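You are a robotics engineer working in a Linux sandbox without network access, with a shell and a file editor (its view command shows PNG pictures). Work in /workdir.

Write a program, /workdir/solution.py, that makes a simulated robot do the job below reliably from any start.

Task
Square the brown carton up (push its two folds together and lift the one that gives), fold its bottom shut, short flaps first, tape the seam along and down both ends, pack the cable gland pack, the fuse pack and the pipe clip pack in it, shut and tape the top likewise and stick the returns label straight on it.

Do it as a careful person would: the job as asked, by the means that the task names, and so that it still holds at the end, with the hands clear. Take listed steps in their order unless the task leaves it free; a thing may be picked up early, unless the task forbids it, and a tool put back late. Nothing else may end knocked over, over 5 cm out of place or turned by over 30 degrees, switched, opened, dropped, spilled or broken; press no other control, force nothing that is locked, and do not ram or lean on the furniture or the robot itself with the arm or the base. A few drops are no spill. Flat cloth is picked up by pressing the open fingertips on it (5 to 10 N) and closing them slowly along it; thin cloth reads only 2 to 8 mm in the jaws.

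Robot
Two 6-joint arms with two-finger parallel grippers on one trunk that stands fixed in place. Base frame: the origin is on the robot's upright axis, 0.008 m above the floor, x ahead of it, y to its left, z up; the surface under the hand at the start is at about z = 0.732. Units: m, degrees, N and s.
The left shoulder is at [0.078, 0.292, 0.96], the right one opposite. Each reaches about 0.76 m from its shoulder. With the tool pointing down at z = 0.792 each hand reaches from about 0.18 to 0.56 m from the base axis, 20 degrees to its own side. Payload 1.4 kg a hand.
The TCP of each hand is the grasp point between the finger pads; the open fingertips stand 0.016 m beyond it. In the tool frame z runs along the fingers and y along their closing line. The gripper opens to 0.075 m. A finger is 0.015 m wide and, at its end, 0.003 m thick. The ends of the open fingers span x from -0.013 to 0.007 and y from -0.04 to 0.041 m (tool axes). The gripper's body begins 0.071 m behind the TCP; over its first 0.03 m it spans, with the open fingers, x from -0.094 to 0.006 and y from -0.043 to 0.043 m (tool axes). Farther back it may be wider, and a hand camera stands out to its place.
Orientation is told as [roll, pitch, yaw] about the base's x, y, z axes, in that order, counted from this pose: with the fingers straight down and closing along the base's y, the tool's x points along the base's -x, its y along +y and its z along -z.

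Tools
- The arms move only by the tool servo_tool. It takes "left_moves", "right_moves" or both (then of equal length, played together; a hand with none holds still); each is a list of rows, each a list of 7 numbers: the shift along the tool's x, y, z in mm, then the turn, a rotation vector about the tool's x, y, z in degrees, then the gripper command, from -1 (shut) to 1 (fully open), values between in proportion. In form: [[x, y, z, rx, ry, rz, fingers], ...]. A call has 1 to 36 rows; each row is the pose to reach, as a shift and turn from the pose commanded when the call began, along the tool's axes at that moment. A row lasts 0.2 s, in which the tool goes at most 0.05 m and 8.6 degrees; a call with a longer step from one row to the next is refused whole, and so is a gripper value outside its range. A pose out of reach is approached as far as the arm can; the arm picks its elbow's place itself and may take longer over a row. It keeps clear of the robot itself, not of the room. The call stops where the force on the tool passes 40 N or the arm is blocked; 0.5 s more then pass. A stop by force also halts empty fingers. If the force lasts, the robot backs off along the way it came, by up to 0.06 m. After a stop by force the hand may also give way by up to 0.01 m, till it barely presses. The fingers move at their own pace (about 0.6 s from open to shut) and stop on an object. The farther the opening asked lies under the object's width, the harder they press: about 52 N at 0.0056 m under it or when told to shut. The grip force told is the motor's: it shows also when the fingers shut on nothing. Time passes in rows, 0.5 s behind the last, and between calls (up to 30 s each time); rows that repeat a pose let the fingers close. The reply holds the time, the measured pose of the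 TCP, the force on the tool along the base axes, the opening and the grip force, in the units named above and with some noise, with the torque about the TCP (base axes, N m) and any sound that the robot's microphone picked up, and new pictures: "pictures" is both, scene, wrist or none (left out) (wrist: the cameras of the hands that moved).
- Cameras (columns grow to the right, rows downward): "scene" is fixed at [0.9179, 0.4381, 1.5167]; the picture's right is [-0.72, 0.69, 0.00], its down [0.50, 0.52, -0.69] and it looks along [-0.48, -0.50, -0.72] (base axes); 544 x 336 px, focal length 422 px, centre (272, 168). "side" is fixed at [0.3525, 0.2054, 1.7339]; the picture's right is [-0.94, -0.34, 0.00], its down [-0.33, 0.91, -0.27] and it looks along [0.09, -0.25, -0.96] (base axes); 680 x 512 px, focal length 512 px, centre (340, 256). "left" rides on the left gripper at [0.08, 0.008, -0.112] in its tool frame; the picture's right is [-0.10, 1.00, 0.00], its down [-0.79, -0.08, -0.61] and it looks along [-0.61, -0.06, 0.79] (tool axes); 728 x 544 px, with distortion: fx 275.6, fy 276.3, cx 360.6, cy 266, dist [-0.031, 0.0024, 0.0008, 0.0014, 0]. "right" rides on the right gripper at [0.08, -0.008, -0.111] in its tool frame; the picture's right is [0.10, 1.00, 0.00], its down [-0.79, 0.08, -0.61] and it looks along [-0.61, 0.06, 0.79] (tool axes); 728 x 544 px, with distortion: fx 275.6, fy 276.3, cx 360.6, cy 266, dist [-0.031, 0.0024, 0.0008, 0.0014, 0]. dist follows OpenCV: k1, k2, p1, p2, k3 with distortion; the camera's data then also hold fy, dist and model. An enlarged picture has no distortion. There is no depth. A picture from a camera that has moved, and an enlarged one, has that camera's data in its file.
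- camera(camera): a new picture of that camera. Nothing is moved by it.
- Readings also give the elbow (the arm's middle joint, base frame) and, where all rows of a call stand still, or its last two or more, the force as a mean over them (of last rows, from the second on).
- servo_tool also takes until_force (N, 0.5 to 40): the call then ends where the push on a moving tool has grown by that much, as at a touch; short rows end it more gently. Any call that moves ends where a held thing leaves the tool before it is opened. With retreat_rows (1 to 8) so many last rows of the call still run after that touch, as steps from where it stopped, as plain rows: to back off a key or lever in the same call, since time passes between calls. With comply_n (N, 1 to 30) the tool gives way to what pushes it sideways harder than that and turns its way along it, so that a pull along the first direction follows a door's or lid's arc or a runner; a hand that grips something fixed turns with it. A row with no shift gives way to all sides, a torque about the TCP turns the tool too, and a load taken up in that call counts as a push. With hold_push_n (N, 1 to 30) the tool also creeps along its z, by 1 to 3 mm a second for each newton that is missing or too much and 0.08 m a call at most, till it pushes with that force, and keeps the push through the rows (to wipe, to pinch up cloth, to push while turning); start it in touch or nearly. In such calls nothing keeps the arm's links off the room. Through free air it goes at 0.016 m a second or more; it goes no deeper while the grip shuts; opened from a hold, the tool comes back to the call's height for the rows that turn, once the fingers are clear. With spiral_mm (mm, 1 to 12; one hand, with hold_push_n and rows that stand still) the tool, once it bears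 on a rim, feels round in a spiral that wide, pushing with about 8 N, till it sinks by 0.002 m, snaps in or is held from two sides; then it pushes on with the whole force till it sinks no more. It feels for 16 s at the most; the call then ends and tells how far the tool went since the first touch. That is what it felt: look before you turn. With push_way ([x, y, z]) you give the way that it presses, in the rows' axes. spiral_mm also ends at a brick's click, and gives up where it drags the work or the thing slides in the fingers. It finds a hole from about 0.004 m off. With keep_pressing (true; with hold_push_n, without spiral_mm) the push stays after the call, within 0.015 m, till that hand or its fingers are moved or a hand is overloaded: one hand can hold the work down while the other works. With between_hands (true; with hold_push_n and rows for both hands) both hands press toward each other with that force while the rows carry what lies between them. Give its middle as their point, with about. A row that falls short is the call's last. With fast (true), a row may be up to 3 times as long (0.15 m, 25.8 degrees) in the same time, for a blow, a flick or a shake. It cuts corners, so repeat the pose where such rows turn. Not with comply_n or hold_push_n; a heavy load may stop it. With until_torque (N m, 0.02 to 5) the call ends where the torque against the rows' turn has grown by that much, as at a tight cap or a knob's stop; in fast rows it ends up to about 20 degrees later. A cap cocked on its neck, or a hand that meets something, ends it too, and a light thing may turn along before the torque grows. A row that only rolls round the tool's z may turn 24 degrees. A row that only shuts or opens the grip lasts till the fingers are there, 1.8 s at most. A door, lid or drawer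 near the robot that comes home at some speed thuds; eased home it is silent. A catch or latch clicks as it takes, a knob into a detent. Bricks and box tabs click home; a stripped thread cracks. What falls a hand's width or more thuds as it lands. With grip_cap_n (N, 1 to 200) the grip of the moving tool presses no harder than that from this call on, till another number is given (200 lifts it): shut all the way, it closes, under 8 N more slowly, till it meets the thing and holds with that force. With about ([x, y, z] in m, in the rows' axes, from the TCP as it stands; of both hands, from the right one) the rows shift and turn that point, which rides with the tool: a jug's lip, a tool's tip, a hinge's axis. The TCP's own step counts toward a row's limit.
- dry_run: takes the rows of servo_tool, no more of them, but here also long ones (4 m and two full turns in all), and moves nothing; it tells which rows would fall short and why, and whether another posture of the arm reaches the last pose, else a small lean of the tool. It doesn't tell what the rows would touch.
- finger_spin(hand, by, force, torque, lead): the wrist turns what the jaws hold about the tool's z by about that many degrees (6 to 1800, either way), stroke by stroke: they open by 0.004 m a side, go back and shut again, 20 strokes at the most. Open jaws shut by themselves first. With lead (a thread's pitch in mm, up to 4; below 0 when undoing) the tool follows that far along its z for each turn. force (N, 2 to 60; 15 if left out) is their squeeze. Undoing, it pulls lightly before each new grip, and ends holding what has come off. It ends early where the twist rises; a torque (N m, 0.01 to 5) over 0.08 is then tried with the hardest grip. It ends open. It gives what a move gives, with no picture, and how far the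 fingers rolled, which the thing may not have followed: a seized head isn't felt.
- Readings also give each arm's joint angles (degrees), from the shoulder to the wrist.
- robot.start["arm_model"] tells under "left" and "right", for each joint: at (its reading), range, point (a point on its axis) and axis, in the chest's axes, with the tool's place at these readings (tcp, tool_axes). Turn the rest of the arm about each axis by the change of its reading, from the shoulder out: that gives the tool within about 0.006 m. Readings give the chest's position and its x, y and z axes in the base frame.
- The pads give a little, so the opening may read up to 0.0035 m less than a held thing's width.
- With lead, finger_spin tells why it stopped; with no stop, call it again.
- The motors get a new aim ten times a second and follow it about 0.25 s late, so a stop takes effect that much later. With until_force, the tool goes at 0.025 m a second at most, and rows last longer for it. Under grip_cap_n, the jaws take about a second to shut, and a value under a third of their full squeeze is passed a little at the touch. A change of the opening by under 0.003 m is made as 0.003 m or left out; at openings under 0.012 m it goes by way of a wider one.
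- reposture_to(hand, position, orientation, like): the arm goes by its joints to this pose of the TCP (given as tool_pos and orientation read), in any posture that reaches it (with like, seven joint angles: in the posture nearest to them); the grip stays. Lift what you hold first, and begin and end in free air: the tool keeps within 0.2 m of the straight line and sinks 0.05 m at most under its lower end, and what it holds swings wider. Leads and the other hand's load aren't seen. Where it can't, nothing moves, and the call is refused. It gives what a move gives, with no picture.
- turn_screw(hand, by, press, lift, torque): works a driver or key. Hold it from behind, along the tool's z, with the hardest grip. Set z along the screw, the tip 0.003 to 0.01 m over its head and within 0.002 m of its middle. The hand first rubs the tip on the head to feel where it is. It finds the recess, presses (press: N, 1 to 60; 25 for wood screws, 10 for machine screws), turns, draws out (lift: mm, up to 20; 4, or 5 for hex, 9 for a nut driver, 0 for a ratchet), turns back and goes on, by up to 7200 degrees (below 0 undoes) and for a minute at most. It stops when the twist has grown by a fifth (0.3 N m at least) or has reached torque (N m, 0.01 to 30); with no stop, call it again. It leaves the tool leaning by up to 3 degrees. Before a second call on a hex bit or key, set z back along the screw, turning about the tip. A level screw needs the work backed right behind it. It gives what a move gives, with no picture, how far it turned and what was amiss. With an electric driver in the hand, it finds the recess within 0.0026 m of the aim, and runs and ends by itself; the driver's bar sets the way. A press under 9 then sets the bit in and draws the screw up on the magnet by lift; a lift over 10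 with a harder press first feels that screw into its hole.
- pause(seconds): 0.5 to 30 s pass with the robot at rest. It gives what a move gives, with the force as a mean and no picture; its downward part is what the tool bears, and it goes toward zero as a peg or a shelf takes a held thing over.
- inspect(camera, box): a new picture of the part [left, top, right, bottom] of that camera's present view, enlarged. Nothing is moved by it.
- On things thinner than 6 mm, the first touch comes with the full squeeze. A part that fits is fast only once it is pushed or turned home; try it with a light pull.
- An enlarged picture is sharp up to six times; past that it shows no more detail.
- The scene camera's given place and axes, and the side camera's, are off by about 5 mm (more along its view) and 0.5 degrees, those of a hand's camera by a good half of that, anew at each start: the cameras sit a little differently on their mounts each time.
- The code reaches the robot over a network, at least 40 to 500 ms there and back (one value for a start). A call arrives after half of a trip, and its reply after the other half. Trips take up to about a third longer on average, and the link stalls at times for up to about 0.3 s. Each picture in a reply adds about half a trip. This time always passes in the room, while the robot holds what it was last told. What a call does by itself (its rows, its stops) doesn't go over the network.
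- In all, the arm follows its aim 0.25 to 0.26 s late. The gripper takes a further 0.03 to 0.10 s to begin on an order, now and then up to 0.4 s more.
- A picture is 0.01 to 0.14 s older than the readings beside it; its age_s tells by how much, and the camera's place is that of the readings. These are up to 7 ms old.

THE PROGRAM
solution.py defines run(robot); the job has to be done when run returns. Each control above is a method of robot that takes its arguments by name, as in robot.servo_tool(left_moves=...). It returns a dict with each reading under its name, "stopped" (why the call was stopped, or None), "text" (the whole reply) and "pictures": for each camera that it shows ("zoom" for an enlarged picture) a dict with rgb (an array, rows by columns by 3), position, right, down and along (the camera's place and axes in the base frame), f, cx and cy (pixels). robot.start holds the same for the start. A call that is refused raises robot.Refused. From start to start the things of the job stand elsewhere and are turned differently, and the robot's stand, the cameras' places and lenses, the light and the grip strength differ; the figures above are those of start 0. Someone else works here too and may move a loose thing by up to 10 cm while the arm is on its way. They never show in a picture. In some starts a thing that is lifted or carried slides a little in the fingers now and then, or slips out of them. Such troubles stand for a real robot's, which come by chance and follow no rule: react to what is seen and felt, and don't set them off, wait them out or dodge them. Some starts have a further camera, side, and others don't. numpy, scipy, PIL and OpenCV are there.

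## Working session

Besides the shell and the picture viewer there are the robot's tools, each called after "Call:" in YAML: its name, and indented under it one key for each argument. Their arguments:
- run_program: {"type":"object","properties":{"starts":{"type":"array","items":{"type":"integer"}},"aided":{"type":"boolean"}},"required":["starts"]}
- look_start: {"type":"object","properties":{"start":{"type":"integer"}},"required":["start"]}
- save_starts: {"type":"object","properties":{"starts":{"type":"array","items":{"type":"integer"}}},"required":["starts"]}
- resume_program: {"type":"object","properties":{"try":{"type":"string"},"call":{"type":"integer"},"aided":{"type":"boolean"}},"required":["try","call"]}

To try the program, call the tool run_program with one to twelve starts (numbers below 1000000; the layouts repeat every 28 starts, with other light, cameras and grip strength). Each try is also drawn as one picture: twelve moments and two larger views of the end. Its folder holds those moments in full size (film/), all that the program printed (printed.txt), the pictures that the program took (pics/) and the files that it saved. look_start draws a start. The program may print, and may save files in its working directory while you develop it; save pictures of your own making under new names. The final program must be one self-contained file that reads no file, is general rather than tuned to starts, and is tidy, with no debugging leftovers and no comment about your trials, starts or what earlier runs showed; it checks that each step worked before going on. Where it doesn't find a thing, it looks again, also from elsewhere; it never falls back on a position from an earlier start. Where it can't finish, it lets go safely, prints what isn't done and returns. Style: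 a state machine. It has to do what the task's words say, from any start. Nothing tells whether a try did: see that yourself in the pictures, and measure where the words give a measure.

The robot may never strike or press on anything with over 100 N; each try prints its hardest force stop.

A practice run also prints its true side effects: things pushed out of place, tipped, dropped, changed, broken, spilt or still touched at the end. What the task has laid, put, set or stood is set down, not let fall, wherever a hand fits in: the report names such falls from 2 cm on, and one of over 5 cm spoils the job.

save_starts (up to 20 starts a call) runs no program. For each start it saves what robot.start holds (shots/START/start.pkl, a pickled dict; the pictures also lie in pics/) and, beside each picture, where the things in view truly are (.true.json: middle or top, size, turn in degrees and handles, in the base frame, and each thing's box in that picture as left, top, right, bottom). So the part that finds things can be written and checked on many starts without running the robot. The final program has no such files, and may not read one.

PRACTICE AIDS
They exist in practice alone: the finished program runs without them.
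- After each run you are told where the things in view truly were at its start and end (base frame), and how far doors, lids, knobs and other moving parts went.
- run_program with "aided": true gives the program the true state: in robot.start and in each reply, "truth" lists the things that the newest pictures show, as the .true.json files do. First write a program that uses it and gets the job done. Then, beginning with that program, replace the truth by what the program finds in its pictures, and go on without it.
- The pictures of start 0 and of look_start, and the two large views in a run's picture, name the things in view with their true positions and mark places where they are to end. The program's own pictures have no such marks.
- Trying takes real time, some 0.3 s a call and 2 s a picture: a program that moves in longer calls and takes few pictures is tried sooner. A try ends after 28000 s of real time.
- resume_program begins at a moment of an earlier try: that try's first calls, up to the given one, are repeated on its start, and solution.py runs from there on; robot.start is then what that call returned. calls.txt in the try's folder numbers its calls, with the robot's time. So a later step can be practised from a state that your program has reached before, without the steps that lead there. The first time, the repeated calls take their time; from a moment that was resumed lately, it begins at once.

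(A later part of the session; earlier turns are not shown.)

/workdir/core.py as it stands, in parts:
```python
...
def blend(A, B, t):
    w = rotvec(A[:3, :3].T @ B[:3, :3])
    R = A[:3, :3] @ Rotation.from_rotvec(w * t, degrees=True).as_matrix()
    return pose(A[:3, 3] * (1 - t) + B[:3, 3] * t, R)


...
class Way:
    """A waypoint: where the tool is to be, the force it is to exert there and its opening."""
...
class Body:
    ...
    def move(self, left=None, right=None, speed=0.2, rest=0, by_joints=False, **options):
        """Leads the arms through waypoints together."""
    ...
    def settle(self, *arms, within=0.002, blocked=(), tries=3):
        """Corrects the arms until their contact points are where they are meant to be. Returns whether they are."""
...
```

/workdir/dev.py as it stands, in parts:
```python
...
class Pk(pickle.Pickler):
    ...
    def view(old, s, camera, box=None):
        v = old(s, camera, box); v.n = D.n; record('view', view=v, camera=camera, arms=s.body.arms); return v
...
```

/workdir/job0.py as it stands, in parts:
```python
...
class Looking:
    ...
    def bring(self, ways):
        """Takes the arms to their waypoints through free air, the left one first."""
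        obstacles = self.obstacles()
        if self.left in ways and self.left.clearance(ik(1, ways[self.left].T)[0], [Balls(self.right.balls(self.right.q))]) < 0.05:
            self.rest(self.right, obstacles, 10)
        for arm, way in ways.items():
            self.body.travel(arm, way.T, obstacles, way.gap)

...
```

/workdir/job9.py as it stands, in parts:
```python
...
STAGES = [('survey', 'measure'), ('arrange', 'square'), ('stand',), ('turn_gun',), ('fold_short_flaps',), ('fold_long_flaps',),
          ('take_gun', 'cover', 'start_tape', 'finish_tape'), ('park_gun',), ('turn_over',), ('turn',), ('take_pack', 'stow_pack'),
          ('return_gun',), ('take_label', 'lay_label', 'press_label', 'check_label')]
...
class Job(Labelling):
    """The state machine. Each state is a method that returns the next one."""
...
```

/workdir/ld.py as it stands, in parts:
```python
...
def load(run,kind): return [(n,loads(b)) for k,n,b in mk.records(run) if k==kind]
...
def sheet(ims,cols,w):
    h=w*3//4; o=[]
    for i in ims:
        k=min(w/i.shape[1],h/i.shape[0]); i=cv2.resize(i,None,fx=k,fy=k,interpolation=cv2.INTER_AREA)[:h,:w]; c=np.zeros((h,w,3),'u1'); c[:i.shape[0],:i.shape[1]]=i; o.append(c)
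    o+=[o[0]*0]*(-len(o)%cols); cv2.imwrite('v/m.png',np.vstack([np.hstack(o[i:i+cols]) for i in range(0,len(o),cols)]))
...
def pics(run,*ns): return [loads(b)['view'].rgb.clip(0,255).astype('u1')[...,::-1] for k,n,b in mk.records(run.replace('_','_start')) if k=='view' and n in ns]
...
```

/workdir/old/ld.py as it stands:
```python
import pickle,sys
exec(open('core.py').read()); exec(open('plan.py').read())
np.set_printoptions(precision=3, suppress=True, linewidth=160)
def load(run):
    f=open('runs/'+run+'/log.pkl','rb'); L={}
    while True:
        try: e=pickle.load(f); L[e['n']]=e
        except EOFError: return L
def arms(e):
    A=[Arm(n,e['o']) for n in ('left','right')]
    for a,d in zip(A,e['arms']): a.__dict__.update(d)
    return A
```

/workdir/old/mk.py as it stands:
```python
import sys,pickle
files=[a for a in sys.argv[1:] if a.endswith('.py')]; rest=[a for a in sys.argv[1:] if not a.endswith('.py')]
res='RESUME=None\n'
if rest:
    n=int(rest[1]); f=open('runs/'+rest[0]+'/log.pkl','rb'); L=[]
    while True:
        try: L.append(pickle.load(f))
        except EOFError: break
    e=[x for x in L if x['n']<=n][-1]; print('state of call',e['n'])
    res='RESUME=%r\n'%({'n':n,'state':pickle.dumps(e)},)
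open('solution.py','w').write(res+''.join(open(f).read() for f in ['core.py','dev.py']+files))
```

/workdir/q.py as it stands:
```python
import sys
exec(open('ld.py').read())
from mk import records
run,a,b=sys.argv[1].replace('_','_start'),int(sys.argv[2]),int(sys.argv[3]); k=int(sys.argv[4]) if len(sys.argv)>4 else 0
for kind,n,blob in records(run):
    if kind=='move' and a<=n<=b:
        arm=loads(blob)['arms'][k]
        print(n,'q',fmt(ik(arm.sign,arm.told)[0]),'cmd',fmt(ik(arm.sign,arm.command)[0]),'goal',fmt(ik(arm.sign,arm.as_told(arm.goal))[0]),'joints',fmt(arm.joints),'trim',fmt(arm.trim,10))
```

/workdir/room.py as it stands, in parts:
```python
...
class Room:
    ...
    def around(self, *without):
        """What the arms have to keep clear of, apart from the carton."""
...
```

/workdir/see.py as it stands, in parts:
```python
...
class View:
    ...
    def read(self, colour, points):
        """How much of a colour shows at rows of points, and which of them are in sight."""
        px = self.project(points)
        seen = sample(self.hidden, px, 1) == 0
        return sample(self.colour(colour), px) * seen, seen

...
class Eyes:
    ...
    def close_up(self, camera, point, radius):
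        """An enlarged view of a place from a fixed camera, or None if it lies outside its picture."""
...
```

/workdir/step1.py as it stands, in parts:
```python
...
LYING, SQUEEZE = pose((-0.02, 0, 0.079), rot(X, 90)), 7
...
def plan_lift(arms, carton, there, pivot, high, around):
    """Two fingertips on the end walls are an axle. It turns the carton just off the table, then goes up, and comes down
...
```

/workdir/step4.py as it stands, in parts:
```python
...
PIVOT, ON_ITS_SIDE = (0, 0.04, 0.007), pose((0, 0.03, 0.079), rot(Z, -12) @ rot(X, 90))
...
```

```bash
cd /workdir && python3 mk.py until=stand 144_start105 turn; S='s/wall [0-9]+ //; s/[a-z]+f=-?[0-9]+ ?//g' W=190 ./lg 148_417 280 345 | cut -c1-150
```

```text
resume 144_start105 367
  280 cover l 381,-49,900 e -9,8,-17 F -0,0,-23 g 44 # @444,-100,859 y-44 t90 
~ 282 carton 0.6844262295081968 2 share 0.68 432,-101,861 y-44.3 c88 90,90,90,90 # @444,-100,859 y-44 t90
= 282 start_tape 344s @444,-100,859 y-44 t90
!STOP 283 stopped in row 36 (right hand): the held thing left the tool; the commanded pose is now the measured one
!SETBACK 284 an arm has been stopped ['start_tape:2390', 'travel:464', 'go:452', 'move:399', 'play:2760', 'play:445']
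start_tape: an arm has been stopped
  285 come_away l 395,-61,920 e 5,-4,3 F -0,0,-2 g 45 | r 566,-283,891 e 28,-3,26 F -1,-0,-2 g 0 # @452,-108,859 y-44 t90 
  287 travel r 308,-300,1023 e 0,-0,1 F -1,-0,3 g 0 # @452,-108,859 y-44 t90 
  288 retrace l 395,-61,920 e 5,-4,3 F -0,0,-2 g 45 # @452,-108,859 y-44 t90 
  289 retrace l 395,-61,920 e 5,-4,3 F -0,0,-2 g 45 # @452,-108,859 y-44 t90 
  290 retrace l 395,-61,930 e 6,-4,7 F -1,1,-1 g 45 # @452,-108,859 y-44 t90 
  291 retrace l 395,-61,937 e 6,-4,7 F -1,1,0 g 48 # @452,-108,859 y-44 t90 
  292 retrace l 395,-60,941 e 5,-3,4 F -1,1,2 g 54 # @450,-108,859 y-44 t90 
  293 retrace l 393,-57,946 e 3,-0,2 F -1,1,2 g 60 # @450,-107,859 y-44 t90 
  294 retrace l 391,-55,949 e 1,2,-2 F -1,1,3 g 70 # @450,-107,859 y-44 t90 
  295 retrace l 391,-55,957 e 1,2,-1 F -1,1,2 g 74 # @450,-107,859 y-44 t90 
  296 retrace l 391,-55,1008 e 2,1,2 F -0,0,-1 g 74 # @450,-107,859 y-44 t90 
  298 travel l 305,299,1023 e -3,-1,1 F -0,-0,-1 g 3 # @450,-107,859 y-44 t90 
  299 travel r 446,-292,956 e 2,-2,-1 F 0,0,-0 g 0 # @450,-107,859 y-44 t90 
~ 300 tape gun False 1 share 0.68 False ('656,-360,807', 124.0) 0,0,100 90
  301 travel r 496,-345,974 e -1,1,-2 F 0,-0,-1 g 0 # @450,-107,859 y-44 t90 
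~ 302 tape gun False 2 share 0.68 False ('656,-360,807', 124.0) 0,0,100 90
  303 travel r 332,-614,877 e -0,-0,-3 F 0,-0,-1 g 0 # @450,-107,859 y-44 t90 
~ 304 tape gun False 3 share 0.36 False ('656,-360,807', 124.0) 0,0,100 90
  305 travel r 169,-636,927 e 0,3,-1 F -0,0,1 g 0 # @450,-107,859 y-44 t90 
~ 306 tape gun False 4 share 0.36 False ('656,-360,807', 124.0) 0,0,100 90
  307 travel r 476,-604,882 e -1,0,1 F -0,0,-0 g 0 # @450,-107,859 y-44 t90 
~ 308 tape gun False 5 share 0.25 False ('656,-360,807', 124.0) 0,0,100 90
  309 travel r 224,-746,1023 e -2,1,-3 F -0,1,1 g 0 # @450,-107,859 y-44 t90 
~ 310 tape gun False 6 share 0.25 False ('656,-360,807', 124.0) 0,0,100 90
  311 travel r 286,-404,914 e 0,-2,0 F 1,1,-2 g 0 # @395,-160,859 y-44 t90 
~ 312 tape gun False 7 share 0.31 False ('656,-360,807', 124.0) 0,0,100 90
!RECOVER 312 Setback('the tape gun is not to be seen') ['come_away:2795', 'come_away:2656', 'set_right:2662', 'seek:1833']
recover: the tape gun is not to be seen
  313 come_away l 305,299,1022 e -3,-1,0 F -0,0,-1 g 0 | r 286,-404,914 e 0,-1,0 F 1,1,-1 g 0 # @395,-160,859 y-44 t90 
  314 travel l 305,299,1022 e -3,-1,0 F -0,0,-1 g 0 # @395,-160,859 y-44 t90 
  315 travel r 305,-301,1022 e -2,-1,-0 F -1,0,4 g 0 # @450,-107,859 y-44 t90 
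  316 travel r 445,-290,955 e 1,-1,-1 F 0,0,0 g 0 # @450,-107,859 y-44 t90 
~ 317 tape gun False 1 share 0.31 False ('656,-360,807', 124.0) 0,0,100 90
  318 travel r 497,-345,975 e -1,2,-1 F 1,-1,-2 g 0 # @450,-107,859 y-44 t90 
~ 319 tape gun False 2 share 0.31 False ('656,-360,807', 124.0) 0,0,100 90
  320 travel r 334,-615,878 e 1,-1,-2 F 0,-0,-2 g 0 # @450,-107,859 y-44 t90 
~ 321 tape gun False 3 share 0.36 False ('656,-360,807', 124.0) 0,0,100 90
  322 travel r 169,-637,927 e 0,2,-1 F -0,0,2 g 0 # @450,-107,859 y-44 t90 
~ 323 tape gun False 4 share 0.36 False ('656,-360,807', 124.0) 0,0,100 90
  324 travel r 393,-518,1026 e 1,-0,1 F -0,1,2 g 0 # @450,-107,859 y-44 t90 
~ 325 tape gun True 5 share 0.20 ('736,-548', -59) ('656,-360,807', 124.0) 37,-93,0 90
!RECOVER 325 Setback('the tape gun is out of reach') ['come_away:2795', 'come_away:2656', 'set_right:2665', 'plan_topple:1436']
recover: the tape gun is out of reach
  326 come_away l 305,299,1022 e -3,-1,0 F -0,-0,-1 g 0 | r 393,-518,1027 e 2,-1,1 F -0,1,2 g 0 # @450,-107,859 y-44 t90 
  327 travel l 305,299,1022 e -3,-1,0 F -0,-0,-1 g 0 # @450,-107,859 y-44 t90 
  328 travel r 305,-300,1022 e -2,0,0 F -0,0,-0 g 0 # @450,-107,859 y-44 t90 
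  329 travel r 544,-417,1024 e 2,2,1 F 1,-1,-0 g 0 # @395,-160,859 y-44 t90 
~ 330 tape gun False 1 share 0.20 False ('656,-360,807', 124.0) 37,-93,0 90
  331 travel r 647,-475,904 e 3,1,3 F 2,-1,-1 g 0 # @395,-160,859 y-44 t90 
~ 332 tape gun False 2 share 0.20 False ('656,-360,807', 124.0) 37,-93,0 90
  333 travel r 327,-606,877 e -2,2,-2 F -0,0,1 g 0 # @450,-107,859 y-44 t90 
~ 334 tape gun False 3 share 0.22 False ('656,-360,807', 124.0) 37,-93,0 90
  335 travel r 166,-623,927 e -1,1,0 F 0,0,1 g 0 # @450,-107,859 y-44 t90 
~ 336 tape gun False 4 share 0.17 False ('656,-360,807', 124.0) 37,-93,0 90
  337 travel r 323,-503,980 e 0,-1,-0 F 1,0,-1 g 0 # @395,-160,859 y-44 t90 
~ 338 tape gun False 5 share 0.18 False ('656,-360,807', 124.0) 37,-93,0 90
  339 travel r 287,-714,1040 e 0,2,0 F -0,0,0 g 0 # @450,-107,859 y-44 t90 
~ 340 tape gun False 6 share 0.18 False ('656,-360,807', 124.0) 37,-93,0 90
  341 travel r 373,-227,928 e 1,1,-0 F -0,-0,1 g 0 # @450,-107,859 y-44 t90 
~ 342 tape gun False 7 share 0.18 False ('656,-360,807', 124.0) 37,-93,0 90
!RECOVER 342 Setback('the tape gun is not to be seen') ['come_away:2795', 'come_away:2656', 'set_right:2662', 'seek:1833']
recover: the tape gun is not to be seen
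Not done: tape the bottom, pack the cable gland pack, pack the fuse pack, pack the pipe clip pack, fold the top, tape the top, put the tape gun back, 
= end 342 483s @450,-107,859 y-44 t90
```

Call:
resume_program:
  try: "144_start105"
  call: 367
  aided: true

```text
start 105: the program ran to its end; ended at 605 s after 49 calls; force stops 0; side effects: none; picture: runs/149_start105/film.png
truly, at the start (base frame, m): brown carton middle [0.396, -0.005, 0.733], turned -69.0 degrees; cable gland pack middle [0.306, 0.358, 0.752], turned -68.0 degrees; brown carton inside top [0.354, -0.021, 0.81], turned -69.0 degrees; fuse pack middle [0.484, 0.485, 0.742], turned -54.0 degrees; pipe clip pack middle [0.546, 0.209, 0.751], turned 132.0 degrees; returns label middle [0.544, 0.347, 0.807], turned -82.0 degrees; brown carton left bottom flap middle [0.304, -0.003, 0.74], turned to 0.0 degrees (shut 90.0, open 0.0); brown carton front bottom flap middle [0.313, -0.037, 0.733], turned to 0.0 degrees (shut 90.0, open 0.0); brown carton left wall middle [0.383, 0.028, 0.74], turned to 2.0 degrees (shut 90.0, open 0.0); brown carton back bottom flap middle [0.368, -0.177, 0.743], turned to 0.0 degrees (shut 90.0, open 0.0); brown carton left top flap middle [0.462, 0.058, 0.74], turned to 0.0 degrees (shut 90.0, open 0.0); brown carton back wall middle [0.45, -0.145, 0.743], turned to 178.0 degrees (shut 90.0, open 0.0); brown carton front top flap middle [0.479, 0.027, 0.733], turned to 0.0 degrees (shut 90.0, open 0.0); brown carton right bottom flap middle [0.384, -0.208, 0.736], turned to -0.0 degrees (shut 90.0, open 0.0); brown carton right wall middle [0.463, -0.178, 0.736], turned to 2.0 degrees (shut 90.0, open 0.0); brown carton back top flap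 middle [0.533, -0.113, 0.743], turned to 0.0 degrees (shut 90.0, open 0.0)
truly, at the end (base frame, m): brown carton middle [0.456, -0.071, 0.887], turned -62.0 degrees; cable gland pack middle [0.306, 0.358, 0.752], turned -68.0 degrees; brown carton inside top [0.496, -0.049, 0.81], turned -62.0 degrees; fuse pack middle [0.484, 0.485, 0.742], turned -54.0 degrees; pipe clip pack middle [0.546, 0.209, 0.751], turned 132.0 degrees; returns label middle [0.544, 0.347, 0.807], turned -82.0 degrees; brown carton front top flap middle [0.378, -0.113, 0.886], turned to 1.4 degrees (shut 90.0, open 0.0); brown carton right top flap middle [0.436, -0.212, 0.81], turned to 0.0 degrees (shut 90.0, open 0.0); blue tape gun middle [0.428, -0.458, 0.761], turned 59.0 degrees; brown carton right wall middle [0.511, -0.172, 0.81], turned to 87.4 degrees (shut 90.0, open 0.0); brown carton back top flap middle [0.381, -0.119, 0.734], turned to 1.2 degrees (shut 90.0, open 0.0); brown carton left top flap middle [0.33, -0.016, 0.81], turned to 0.0 degrees (shut 90.0, open 0.0); brown carton left wall middle [0.405, 0.025, 0.81], turned to 87.4 degrees (shut 90.0, open 0.0); brown carton front bottom flap middle [0.501, -0.047, 0.849], turned to 90.2 degrees (shut 90.0, open 0.0); label feeder middle [0.569, 0.351, 0.769], turned -82.0 degrees; brown carton left bottom flap middle [0.464, 0.014, 0.812], turned to 89.9 degrees (shut 90.0, open 0.0)
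truly, parts that move: brown carton left bottom flap turns from 90 (shut) to 0 (open) degrees: 0 at the start, 0 to 116 on the way, 89.9 at the end; brown carton front bottom flap turns from 90 (shut) to 0 (open) degrees: 0 at the start, -2.3 to 90.3 on the way, 90.2 at the end; brown carton left wall turns from 90 (shut) to 0 (open) degrees: 2 at the start, 2 to 135 on the way, 87.4 at the end; brown carton back bottom flap turns from 90 (shut) to 0 (open) degrees: 0 at the start, -16.3 to 90.3 on the way, 90.2 at the end; brown carton left top flap turns from 90 (shut) to 0 (open) degrees: 0 at the start, 0 to 0 on the way, 0 at the end; brown carton back wall turns from 90 (shut) to 0 (open) degrees: 178 at the start, 45 to 178 on the way, 92.6 at the end; brown carton front top flap turns from 90 (shut) to 0 (open) degrees: 0 at the start, -3.1 to 1.8 on the way, 1.4 at the end; brown carton right bottom flap turns from 90 (shut) to 0 (open) degrees: -0 at the start, -0 to 114.5 on the way, 89.9 at the end
```

```bash
cd /workdir && sed -n '1,/^class Carton/p' room.py | head -215; python3 - <<'E'
exec(open('ld.py').read())
sheet(pics('148_417',300,302,325,342),2,640)
E
```

```text
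# ---------------------------------------------------------------- the things on the table

def disc(radius, middle):
    return np.array([(radius * cos(a), radius * sin(a), 0) for a in range(0, 360, 18)]) + middle


class Thing:
    """Something that stands on the table: the pieces of it that show a colour, the box that encloses it,
    and the stretch of table and the turns in which it is looked for."""

    def __init__(self, name, colour, pieces, size, middle, region, yaws, load=None):
        self.name, self.colour, self.pieces, self.region, self.yaws = name, colour, pieces, region, yaws
        self.size, self.middle, self.load = np.array(size), np.array([*middle, size[2] / 2]), load
        self.T = self.held = self.holder = None
        self.fallen = False

    def burden(self, arm, held):
        """Tells an arm that it holds the thing, with the tool at this pose in the thing's frame."""
        H, load, self.holder = inv(held), self.load, arm.name
        arm.carry(load.weight, app(H, load.middle), app(H, load.contact), np.column_stack([app(H, load.balls[:, :3]), load.balls[:, 3]]))
        return arm

    def find_hold(self, view, tool, held):
        """Between the jaws the thing can have slid. Returns the tool's pose in its frame, or None if it is not made out.
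        Nothing can be told while its main piece is hidden by the hand or right under the lens."""
        def shape(x):
            return [app(tool @ inv(held @ pose(x[:3], rot(Z, x[3]))), piece) for piece in self.pieces]

        if self.fallen or (app(inv(held), self.pieces[0].mean(0))[::2] < [-0.05, -0.025]).any():
            return held
        x, share = max((fit([view], shape, self.colour, (along, 0, out, 0), (0.02, 0.004, 0.02, 3), (0.016, 0.008, 0.004, 0.003))
                        for along, out in ((0, 0), (0.02, 0), (-0.02, 0), (0, -0.02))), key=lambda found: found[1])
        return held @ pose(x[:3] * [1, 0, 1]) if share > 0.5 else None

    def block(self, T=None):
        return Block(self.T if T is None else T, self.size, self.middle)

    def refine(self, views, z, guess, play=0.003):
        """Fits the thing to the views, with some play in its height. That counts in full only if more than one piece is seen."""
        x, share = fit(views, lambda x: [app(place(x, x[3]), piece) for piece in self.pieces], self.colour, [*guess, z], (0.02, 0.02, 10, play))
        T = place(x, x[3])
        seen = sorted(sum(len(view.edges([app(T, piece)], self.colour, 0.004)[0]) for view in views) for piece in self.pieces)
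        return share * min(1, seen[-2:][0] / 15), T

    def candidates(self, views, z, region):
        corners = np.concatenate(self.pieces)
        extent = np.sqrt(np.ptp(corners[:, 0]) * np.ptp(corners[:, 1]))
        step = 0.02 if extent > 0.2 else 0.008
        spots = patches(views, self.colour, *region, z + min(0.08, 0.9 * corners[:, 2].max()), extent)
        radius = 5 * step + np.linalg.norm(self.middle[:2]) * 1.5
        return sorted((search(views, self.pieces, self.colour, np.array([*spot[:2], z]), radius, step, self.yaws)
                       for spot in spots), key=lambda found: -found[0])

    def find(self, views, z, enough=0.55):
        """Looks for the thing where it was last, then anywhere. Returns whether it was found."""
        if self.fallen:
            return len(views) > 2 and self.find_fallen(views, z)
        tries = []
        if self.T is not None:
            tries.append(self.refine(views, z, spot_of(self.T)))
        if not tries or tries[0][0] < 0.8:
            tries += [self.refine(views, z, x) for _, x in self.candidates(views, z, self.region)[:1]]
        share, T = max(tries, key=lambda found: found[0], default=(0, None))
        if share > enough:
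            self.T = pose((*T[:2, 3], z), T[:3, :3])
        return share > enough

    def postures(self):
        """The ways in which the thing can rest on the table."""
        return [pose(-(self.pieces[0] @ R[2]).min() * Z, R) for R in (rot(X, 0), rot(X, 90), rot(Y, 90))]

    def agreement(self, views, T):
        """How well whatever else shows of the thing suits a pose. Unless it lies as it did, it is found by its last piece alone."""
        return 1

    def find_fallen(self, views, z):
        found = []
        for posture in self.postures():
            part, pieces = copy(self), self.pieces if posture[2, 2] > 0.5 else self.pieces[-1:]
            posture = shifted(posture, app(posture, pieces[0].mean(0)) * [-1, -1, 0])
            part.pieces, part.yaws = [app(posture, piece) for piece in pieces], range(0, 180 * len(pieces), 10)
            for (_, x), turn in product(part.candidates(views, z, WHOLE_TABLE), (0, 180)):
                share, T = part.refine(views, z, x + turn * Z, 0.005)
                T = place(spot_of(T), z) @ posture
                found.append((share * self.agreement(views, T) * (0.7 + 0.3 * len(pieces)), T))
        score, T = max(found, key=lambda one: one[0], default=(0, None))
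        if score > 0.4:
            self.T = T
        return score > 0.4


def ajar(corner):
    """The pieces of the carton as it opens, in the frame of the flat one."""
    return carton_pieces(pose((0.075 * (cos(corner) - 1), 0, BOARD + 0.075 * sin(corner)), rot(X, 90)), corner=corner)


class Blank(Thing):
    """The carton before it is squared. An attempt at that may leave it ajar."""
    corner = FLAT

    def gauge(self, views):
        def shape(x):
            return [app(place(x, self.T[2, 3]), piece) for piece in ajar(x[3])]

        x, share = max((fit(views, shape, self.colour, [*spot_of(self.T), corner], (0.02, 0.02, 10, 15), (0.03, 0.015, 0.006, 0.004))
                        for corner in (FLAT, 25, 50, 80)), key=lambda found: found[1])
        if share > 0.55:
            self.T, self.corner = place(x, self.T[2, 3]), FLAT if x[3] < 8 else x[3]
            self.pieces, self.size[2] = ajar(self.corner), 2 * BOARD + WIDTH * sin(self.corner)
            self.middle[2] = self.size[2] / 2


class Gun(Thing):
    """The tape gun also rests on its hub, or on edge in three ways. Its roll and hub tell these apart."""

    def postures(self):
        on_edge = [pose(height * Z, rot(X, -90) @ rot(Z, turn)) for turn, height in ((-22, 0.061), (51, 0.059), (187, 0.053))]
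        return [pose(), pose(0.047 * Z, rot(X, 180))] + on_edge

    def agreement(self, views, T):
        hits = []
        for view in views:
            facing = unit(app(inv(T), view.T[:3, 3]))[2]
            brown, seen = view.read('brown', app(T, ROLL[None, (facing > -0.25) | (ROLL[:, 1] > 0.025)]))
            blue, shows = view.read('blue', app(T, (HUB[None] + HUB.mean(0)) / 2))
            hits += [*brown[seen], *np.abs(blue - (facing < 0))[shows & (abs(facing) > 0.25)]]
        return sum(hits) / (len(hits) + 1)


LEFT_PART, MIDDLE_PART = ((0.05, -0.3), (0.9, 0.7)), ((0.2, -0.45), (0.72, 0.25))
RIGHT_PART, BACK_PART = ((-0.05, -0.85), (0.85, -0.1)), ((0.4, -0.6), (1.0, 0.45))
WHOLE_TABLE = (0, -0.85), (0.9, 0.7)
TABLE, LABEL_HEIGHT = 1.38, 0.0755
HUB, HANDLE = disc(0.0365, (-0.001, 0.009, 0.054)), cuboid((0.126, 0.02, 0.029), (-0.125, -0.02, 0.03))
ROLL = disc(0.046, (0, 0.009, 0.029))
SLANT = pose(R=rot(X, -29.5))
ROLLER = np.array([0.105, -0.0555, 0.029])

# What matters in carrying a thing: its weight and middle, its working point, balls that enclose it, its width
# between the jaws, how wide they open and how hard they grip for it, and how far it may lie off in them.
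Load = namedtuple('Load', 'weight middle contact balls width gap force slack')
GUN = Load(4.3, [0, -0.01, 0.029], ROLLER,
           np.array([(0.03 * cos(a), 0.009 + 0.03 * sin(a), 0.029, 0.031) for a in range(0, 360, 60)]
                    + [(0.07, -0.04, 0.029, 0.028), (0.092, -0.05, 0.015, 0.016), (0.092, -0.05, 0.043, 0.016)]
                    + [(x, -0.02, 0.029, 0.018) for x in (-0.08, -0.11, -0.14, -0.17)]), 0.022, 0.05, 200, 0.009)


def pack_load(size):
    radius = size[2] / 2
    balls = [(x, y, radius, radius) for x in np.linspace(-1, 1, 4) * (size[0] / 2 - 0.7 * radius)
             for y in np.array([-1, 1]) * (size[1] / 2 - 0.7 * radius)]
    return Load(1.0, radius * Z, radius * Z, np.array(balls), size[1], OPEN, 25, 0.012)


class Room:
    """The table and what stands on it."""

    def __init__(self):
        self.z, self.edge = 0.74, None
        self.flat = Blank('carton', 'brown', ajar(FLAT), (0.37, 0.25, 0.013), (0, 0), MIDDLE_PART, range(-180, 0, 10))
        self.gun = Gun('tape gun', 'blue', [HUB, HANDLE], (0.307, 0.125, 0.058), (-0.038, -0.003),
                       RIGHT_PART, range(-90, 91, 9), GUN)
        self.label = Thing('returns label', 'white', [cuboid((0.076, 0.114, 0.0002), (0, 0, LABEL_HEIGHT))],
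                           (0.12, 0.118, 0.075), (0, 0.026), LEFT_PART, range(-180, 0, 10))
        self.leaflet = Thing('leaflet', 'white', [app(SLANT, cuboid((0.42, 0.002, 0.303), (0, 0, 0.1515)))],
                             (0.42, 0.193, 0.265), (0, 0.0965), BACK_PART, range(-160, -39, 5))
        self.packs = [Thing(name, colour, [cuboid(size, (0, 0, size[2] / 2))], size, (0, 0), LEFT_PART, range(0, 180, 12), pack_load(size))
                      for name, colour, size in (('cable gland pack', 'yellow', (0.1, 0.054, 0.04)),
                                                 ('pipe clip pack', 'red', (0.095, 0.05, 0.038)),
                                                 ('fuse pack', 'green', (0.078, 0.054, 0.02)))]

    def around(self, *without):
        """What the arms have to keep clear of, apart from the carton."""
        blocks = [Block(pose((0.5, 0, self.z - 0.1)), (2, 3, 0.2)),
                  Block(self.leaflet.T @ SLANT, (0.42, 0.1, 0.31), (0, 0.05, 0.155))]
        if self.label not in without:
            blocks.append(Block(self.label.T, (0.076, 0.114, 0.002), (0, 0, LABEL_HEIGHT)))
        loose = [thing for thing in [self.gun] + self.packs if thing not in without and thing.T is not None and thing.held is None]
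        return blocks + [thing.block() for thing in [self.label] + loose]

    def find_edge(self, views):
        """Finds the table's front edge and its left end, as a frame midway on that edge whose x points onto the table."""
        spots = grid((0, -0.7), (1.4, 1.0), 0.005, self.z)
        light, seen = np.moveaxis([view.read('light', spots) for view in views], 1, 0)
        light = np.ma.median(np.ma.masked_array(light, seen == 0), 0).filled(np.nan).astype(np.float32)
        for thing in (self.flat, self.leaflet):
            light[thing.block().distance(spots) < 0.01] = np.nan

        def darkening(T, low, high):
            lines = grid(low, high, 0.005, 0)
            outer, inner = (sample(light, (app(T, lines + d * X) - spots[0, 0]) / 0.005, np.nan) for d in (-0.01, 0.01))
            score = np.nansum(np.clip(outer - inner, -0.04, 0.04), 0)
            return score.max(), T @ pose(lines[0, score.argmax(), 0] * X)

        front = max((darkening(pose(self.flat.T[:3, 3], rot(Z, heading(self.leaflet.T[:, 1]) + turn)), (-0.3, -0.4), (-0.09, 0.6))
                     for turn in range(-22, 23)), key=lambda found: found[0])[1]
        corner = darkening(front @ pose(R=rot(Z, -90)), (-0.8, 0.05), (-0.62, 0.65))[1]
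        self.edge = corner @ pose(TABLE / 2 * X, rot(Z, 90))

    def inset(self, points):
        """How far points are from the table's front edge and ends."""
        x, y, _ = np.moveaxis(app(inv(self.edge), points), -1, 0)
        return np.minimum(x, TABLE / 2 - np.abs(y))


class Carton:
```

View /workdir/v/m.png

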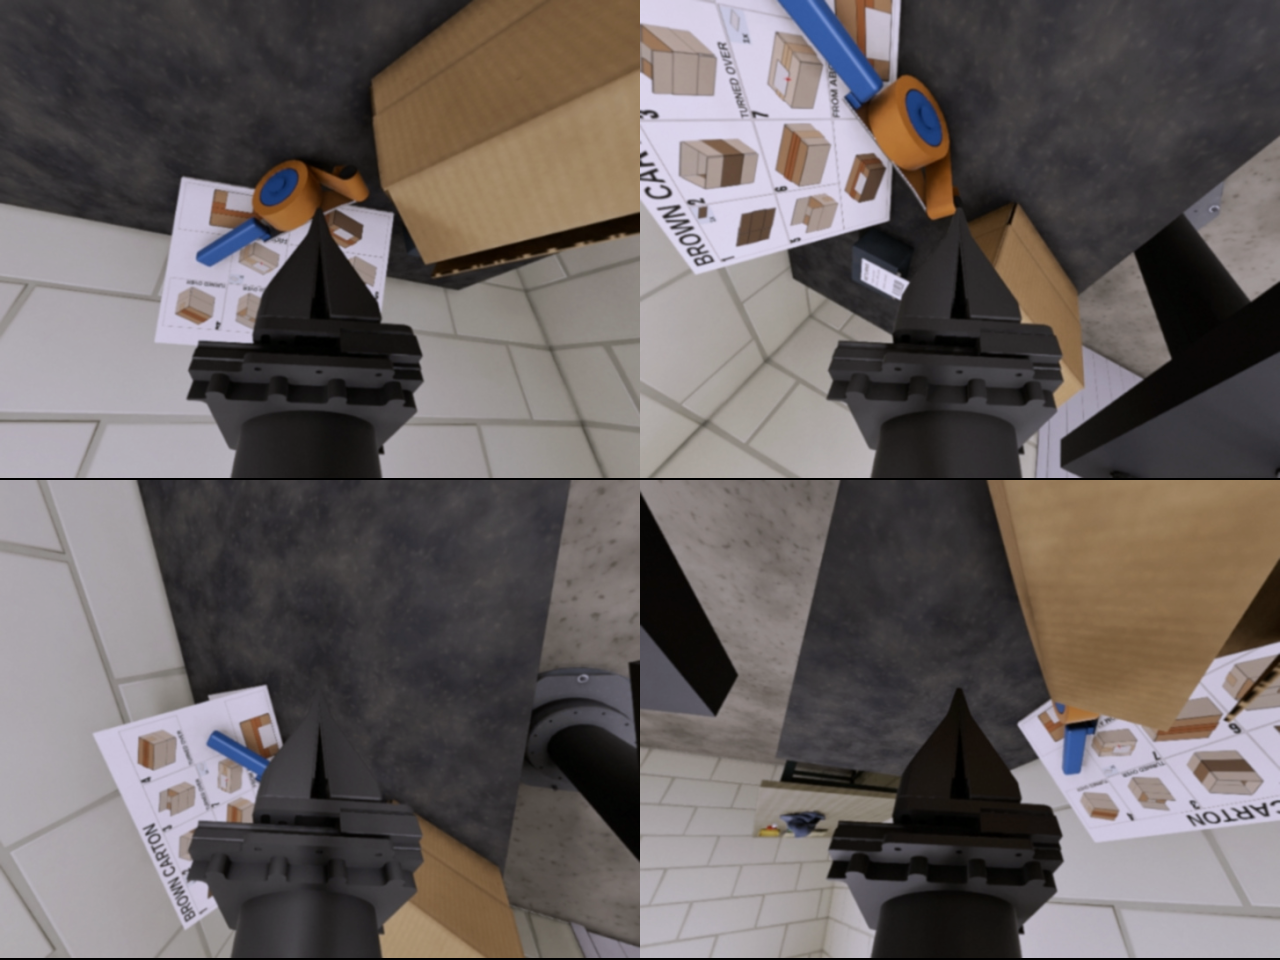

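```bash
cd /workdir && S='s/wall [0-9]+ //; s/[a-z]+bf=-?[0-9]+ ?//g; s/ g 0//g' W=170 ./lg 149_105 374 388; python3 q.py 149_105 377 381 1
```

```text
  374 settle l 313,-11,855 e 1,-1,-1 F -2,2,1 | r 518,-201,860 e -1,1,-2 F -0,-1,-0 # ftf=2 @444,-84,858 y-43 t90 
  375 settle r 521,-202,857 e 1,0,-4 F -0,-2,0 # ftf=2 @444,-84,858 y-43 t90 
  376 settle r 517,-204,859 e -2,-1,-2 F -0,-1,1 # ftf=2 @444,-84,858 y-43 t90 
  377 lead l 329,-29,856 e -1,-1,1 F 3,-3,-3 | r 500,-189,858 e -1,-4,-3 F -0,0,0 # @446,-85,858 y-43 t90 
  378 lead l 330,-29,855 e 0,-2,-0 F 3,-3,-1 | r 499,-188,857 e -2,-3,-4 F -2,2,0 # @446,-85,858 y-43 t90 
  379 lead l 330,-29,856 e 1,-2,0 F 6,-6,-1 | r 497,-187,858 e -4,-2,-3 F -5,5,0 # @445,-85,858 y-43 t90 
  380 lead l 332,-32,868 e 2,-4,9 F 6,-6,-1 | r 500,-187,861 e -1,-2,-3 F -6,4,1 # @446,-86,861 y-42 t91 
  381 lead l 361,7,867 e 0,-5,9 F -1,-0,4 | r 487,-183,860 e -1,-1,-4 F -4,6,1 # @460,-73,860 y-56 t91 
  382 lead l 370,-1,956 e 10,-12,33 F -0,-1,1 | r 468,-163,933 e -20,19,4 F -0,0,2 # @385,-110,810 y-57 t180 
  383 lead l 342,37,924 e -3,0,0 F -4,5,4 | r 503,-207,930 e -1,-0,1 F -0,-0,-0 # @385,-110,810 y-57 t180 
!SETBACK 383 the carton has slipped from between the hands ['turn:2456', 'lift_by_walls:2185', 'lead:2175']
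turn: the carton has slipped from between the hands
  384 come_away l 342,37,923 e -3,0,0 F -3,4,3 | r 503,-207,930 e -1,-0,1 F -0,-0,-0 # @385,-110,810 y-57 t180 
  385 travel l 307,300,1021 e -1,0,-1 F -0,0,1 # @385,-110,810 y-57 t180 
  386 travel r 309,-300,1022 e 1,-0,-0 F -0,-0,1 # @383,-107,887 y-57 t180 
= 386 turn 405s @383,-107,887 y-57 t180
  387 travel l 310,-13,852 e -1,1,-4 F -2,2,2 # @385,-111,810 y-57 t180 
  388 travel r 520,-205,861 e 1,1,-1 F -0,0,-1 # @385,-111,810 y-57 t180 
377 q -6,51,76,55,21,-52 cmd -6,50,76,54,21,-51 goal -6,51,76,54,21,-51 joints -6,51,0,76,54,22,-52 trim -3,-0,-2,6,2,-5
378 q -6,51,77,54,21,-51 cmd -5,50,77,56,20,-51 goal -6,51,76,54,21,-51 joints -6,51,0,77,54,22,-51 trim -3,-0,-2,6,2,-5
379 q -6,51,77,55,21,-52 cmd -4,51,77,60,19,-50 goal -6,51,76,54,21,-51 joints -6,51,0,77,54,21,-52 trim -3,-0,-2,6,2,-5
380 q -6,50,77,53,21,-51 cmd -4,50,77,61,19,-50 goal -6,51,76,55,21,-51 joints -6,50,0,77,54,21,-51 trim -2,-0,-2,5,2,-5
381 q -6,48,82,51,21,-51 cmd -4,47,83,55,18,-49 goal -6,47,82,51,21,-50 joints -6,48,0,82,52,21,-51 trim -2,-0,-1,4,2,-4
```

```bash
cd /workdir && cat > x1.py <<'E'

def exp(self):
    body, carton = self.body, self.carton
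    there=self.work @ ON_ITS_SIDE
    path, plans = plan_lift(body.arms, carton, there, PIVOT, self.room.z + 0.187, self.room.around())
    def lead(k, squeeze, lift=0.0, speed=0.06,t=1):
        body.move(*(Way(blend(plan.poses[k-1],plan.poses[k],t), arm.sign * squeeze * path[k][:3, 0] + lift * Z) for arm, plan in zip(body.arms, plans)), speed=speed)
    def snap():
        self.eyes.view('left',[230,170,500,400]); self.eyes.view('right',[180,100,560,420]); self.eyes.close_up('scene',carton.B[:3,3],0.22)
    self.bring({arm: Way(plan.poses[0], gap=0) for arm, plan in zip(body.arms, plans)})
    body.settle(*body.arms)
    for squeeze in (0, 3, SQUEEZE): lead(1, squeeze)
    snap()
    for k in (2, 3): lead(k, SQUEEZE, 0.5, 0.04); snap()
    for t in (.25,.5,.75,1): lead(4, SQUEEZE, 0.5, 0.04,t); snap()
Job.exp=exp; STAGES.append(('exp',))
E
python3 mk.py 144_start105 turn as=exp x1.py
```

```text
resume 144_start105 367
```

Call:
resume_program:
  try: "144_start105"
  call: 367
  aided: true

```text
start 105: the program ran to its end; ended at 561 s after 35 calls; force stops 0; side effects: none; picture: runs/150_start105/film.png
truly, at the start (base frame, m): brown carton middle [0.396, -0.005, 0.733], turned -69.0 degrees; cable gland pack middle [0.306, 0.358, 0.752], turned -68.0 degrees; brown carton inside top [0.354, -0.021, 0.81], turned -69.0 degrees; fuse pack middle [0.484, 0.485, 0.742], turned -54.0 degrees; pipe clip pack middle [0.546, 0.209, 0.751], turned 132.0 degrees; returns label middle [0.544, 0.347, 0.807], turned -82.0 degrees; brown carton left bottom flap middle [0.304, -0.003, 0.74], turned to 0.0 degrees (shut 90.0, open 0.0); brown carton front bottom flap middle [0.313, -0.037, 0.733], turned to 0.0 degrees (shut 90.0, open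 0.0); brown carton left wall middle [0.383, 0.028, 0.74], turned to 2.0 degrees (shut 90.0, open 0.0); brown carton back bottom flap middle [0.368, -0.177, 0.743], turned to 0.0 degrees (shut 90.0, open 0.0); brown carton left top flap middle [0.462, 0.058, 0.74], turned to 0.0 degrees (shut 90.0, open 0.0); brown carton back wall middle [0.45, -0.145, 0.743], turned to 178.0 degrees (shut 90.0, open 0.0); brown carton front top flap middle [0.479, 0.027, 0.733], turned to 0.0 degrees (shut 90.0, open 0.0); brown carton right bottom flap middle [0.384, -0.208, 0.736], turned to -0.0 degrees (shut 90.0, open 0.0); brown carton right wall middle [0.463, -0.178, 0.736], turned to 2.0 degrees (shut 90.0, open 0.0); brown carton back top flap middle [0.533, -0.113, 0.743], turned to 0.0 degrees (shut 90.0, open 0.0)
truly, at the end (base frame, m): brown carton middle [0.411, -0.071, 0.733], turned -63.0 degrees; cable gland pack middle [0.306, 0.358, 0.752], turned -68.0 degrees; fuse pack middle [0.484, 0.485, 0.742], turned -54.0 degrees; pipe clip pack middle [0.546, 0.209, 0.751], turned 132.0 degrees; returns label middle [0.544, 0.347, 0.807], turned -82.0 degrees; brown carton back wall middle [0.414, -0.076, 0.887], turned to 92.5 degrees (shut 90.0, open 0.0); brown carton right wall middle [0.463, -0.173, 0.81], turned to 87.5 degrees (shut 90.0, open 0.0); brown carton left wall middle [0.361, 0.026, 0.81], turned to 87.5 degrees (shut 90.0, open 0.0); brown carton left bottom flap middle [0.337, -0.029, 0.809], turned to 89.9 degrees (shut 90.0, open 0.0); brown carton back top flap middle [0.493, -0.036, 0.887], turned to -0.3 degrees (shut 90.0, open 0.0); brown carton right bottom flap middle [0.404, -0.16, 0.812], turned to 89.9 degrees (shut 90.0, open 0.0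); brown carton back bottom flap middle [0.369, -0.099, 0.849], turned to 90.2 degrees (shut 90.0, open 0.0); brown carton right top flap middle [0.539, -0.134, 0.81], turned to 0.0 degrees (shut 90.0, open 0.0); brown carton left top flap middle [0.437, 0.065, 0.81], turned to 0.0 degrees (shut 90.0, open 0.0); brown carton front bottom flap middle [0.366, -0.094, 0.772], turned to 90.2 degrees (shut 90.0, open 0.0); brown carton front top flap middle [0.49, -0.03, 0.734], turned to 1.1 degrees (shut 90.0, open 0.0)
truly, parts that move: brown carton left bottom flap turns from 90 (shut) to 0 (open) degrees: 0 at the start, 0 to 90 on the way, 89.9 at the end; brown carton front bottom flap turns from 90 (shut) to 0 (open) degrees: 0 at the start, 0 to 90.3 on the way, 90.2 at the end; brown carton left wall turns from 90 (shut) to 0 (open) degrees: 2 at the start, 2 to 87.5 on the way, 87.5 at the end; brown carton back bottom flap turns from 90 (shut) to 0 (open) degrees: 0 at the start, 0 to 90.3 on the way, 90.2 at the end; brown carton left top flap turns from 90 (shut) to 0 (open) degrees: 0 at the start, 0 to 0 on the way, 0 at the end; brown carton back wall turns from 90 (shut) to 0 (open) degrees: 178 at the start, 92.5 to 178 on the way, 92.5 at the end; brown carton front top flap turns from 90 (shut) to 0 (open) degrees: 0 at the start, 0 to 1.8 on the way, 1.1 at the end; brown carton right bottom flap turns from 90 (shut) to 0 (open) degrees: -0 at the start, -0 to 90 on the way, 89.9 at the end
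```

```bash
cd /workdir && S='s/wall [0-9]+ //; s/[a-z]+bf=-?[0-9]+ ?//g; s/ g 0//g' W=170 ./lg 150_105 370 420 "settle"; python3 - <<'E'
exec(open('ld.py').read())
V=[e['view'].rgb.clip(0,255).astype('u1')[...,::-1] for n,e in load('150_start105','view')]
sheet(V[0::3]+V[1::3]+V[2::3],7,270)
E
```

```text
  373 lead l 387,32,870 e 2,2,1 F 0,-1,-1 | r 559,-130,872 e 2,-2,-3 F 0,1,-0 # @444,-84,858 y-43 t90 
  374 lead l 388,33,867 e 3,3,-2 F 1,-2,0 | r 556,-128,871 e -1,-1,-4 F -2,2,-0 # @443,-82,858 y-44 t90 
  375 lead l 390,33,867 e 5,3,-2 F 4,-4,0 | r 554,-127,872 e -3,1,-3 F -5,5,-0 # @444,-80,858 y-45 t90 
  379 lead l 391,33,874 e 6,3,1 F 4,-4,1 | r 554,-127,880 e -2,-0,1 F -4,5,0 # @446,-79,862 y-46 t90 
  383 lead l 364,12,879 e 3,1,6 F 3,-5,0 | r 486,-180,874 e -3,2,-5 F -4,4,3 # @388,-112,859 y-56 t89 
  387 lead l 363,12,890 e 2,1,4 F 3,-6,-0 | r 485,-179,887 e -3,3,-4 F -3,4,2 # @388,-112,868 y-56 t82 
  391 lead l 363,13,902 e 2,1,4 F 4,-6,-0 | r 484,-179,900 e -4,2,-4 F -3,4,2 # @389,-110,875 y-56 t73 
  395 lead l 363,12,916 e 3,1,5 F 4,-6,0 | r 485,-180,914 e -3,2,-2 F -3,4,2 # @394,-107,881 y-56 t58 
  399 lead l 371,8,937 e 10,-3,14 F 1,-2,-0 | r 473,-163,935 e -15,19,6 F -1,-0,2 # @412,-74,810 y-63 t0 
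Not done: pack the cable gland pack, pack the fuse pack, pack the pipe clip pack, fold the top, tape the top, put the tape gun back, stick the label on straight.
= end 402 34s @412,-74,810 y-63 t0
```

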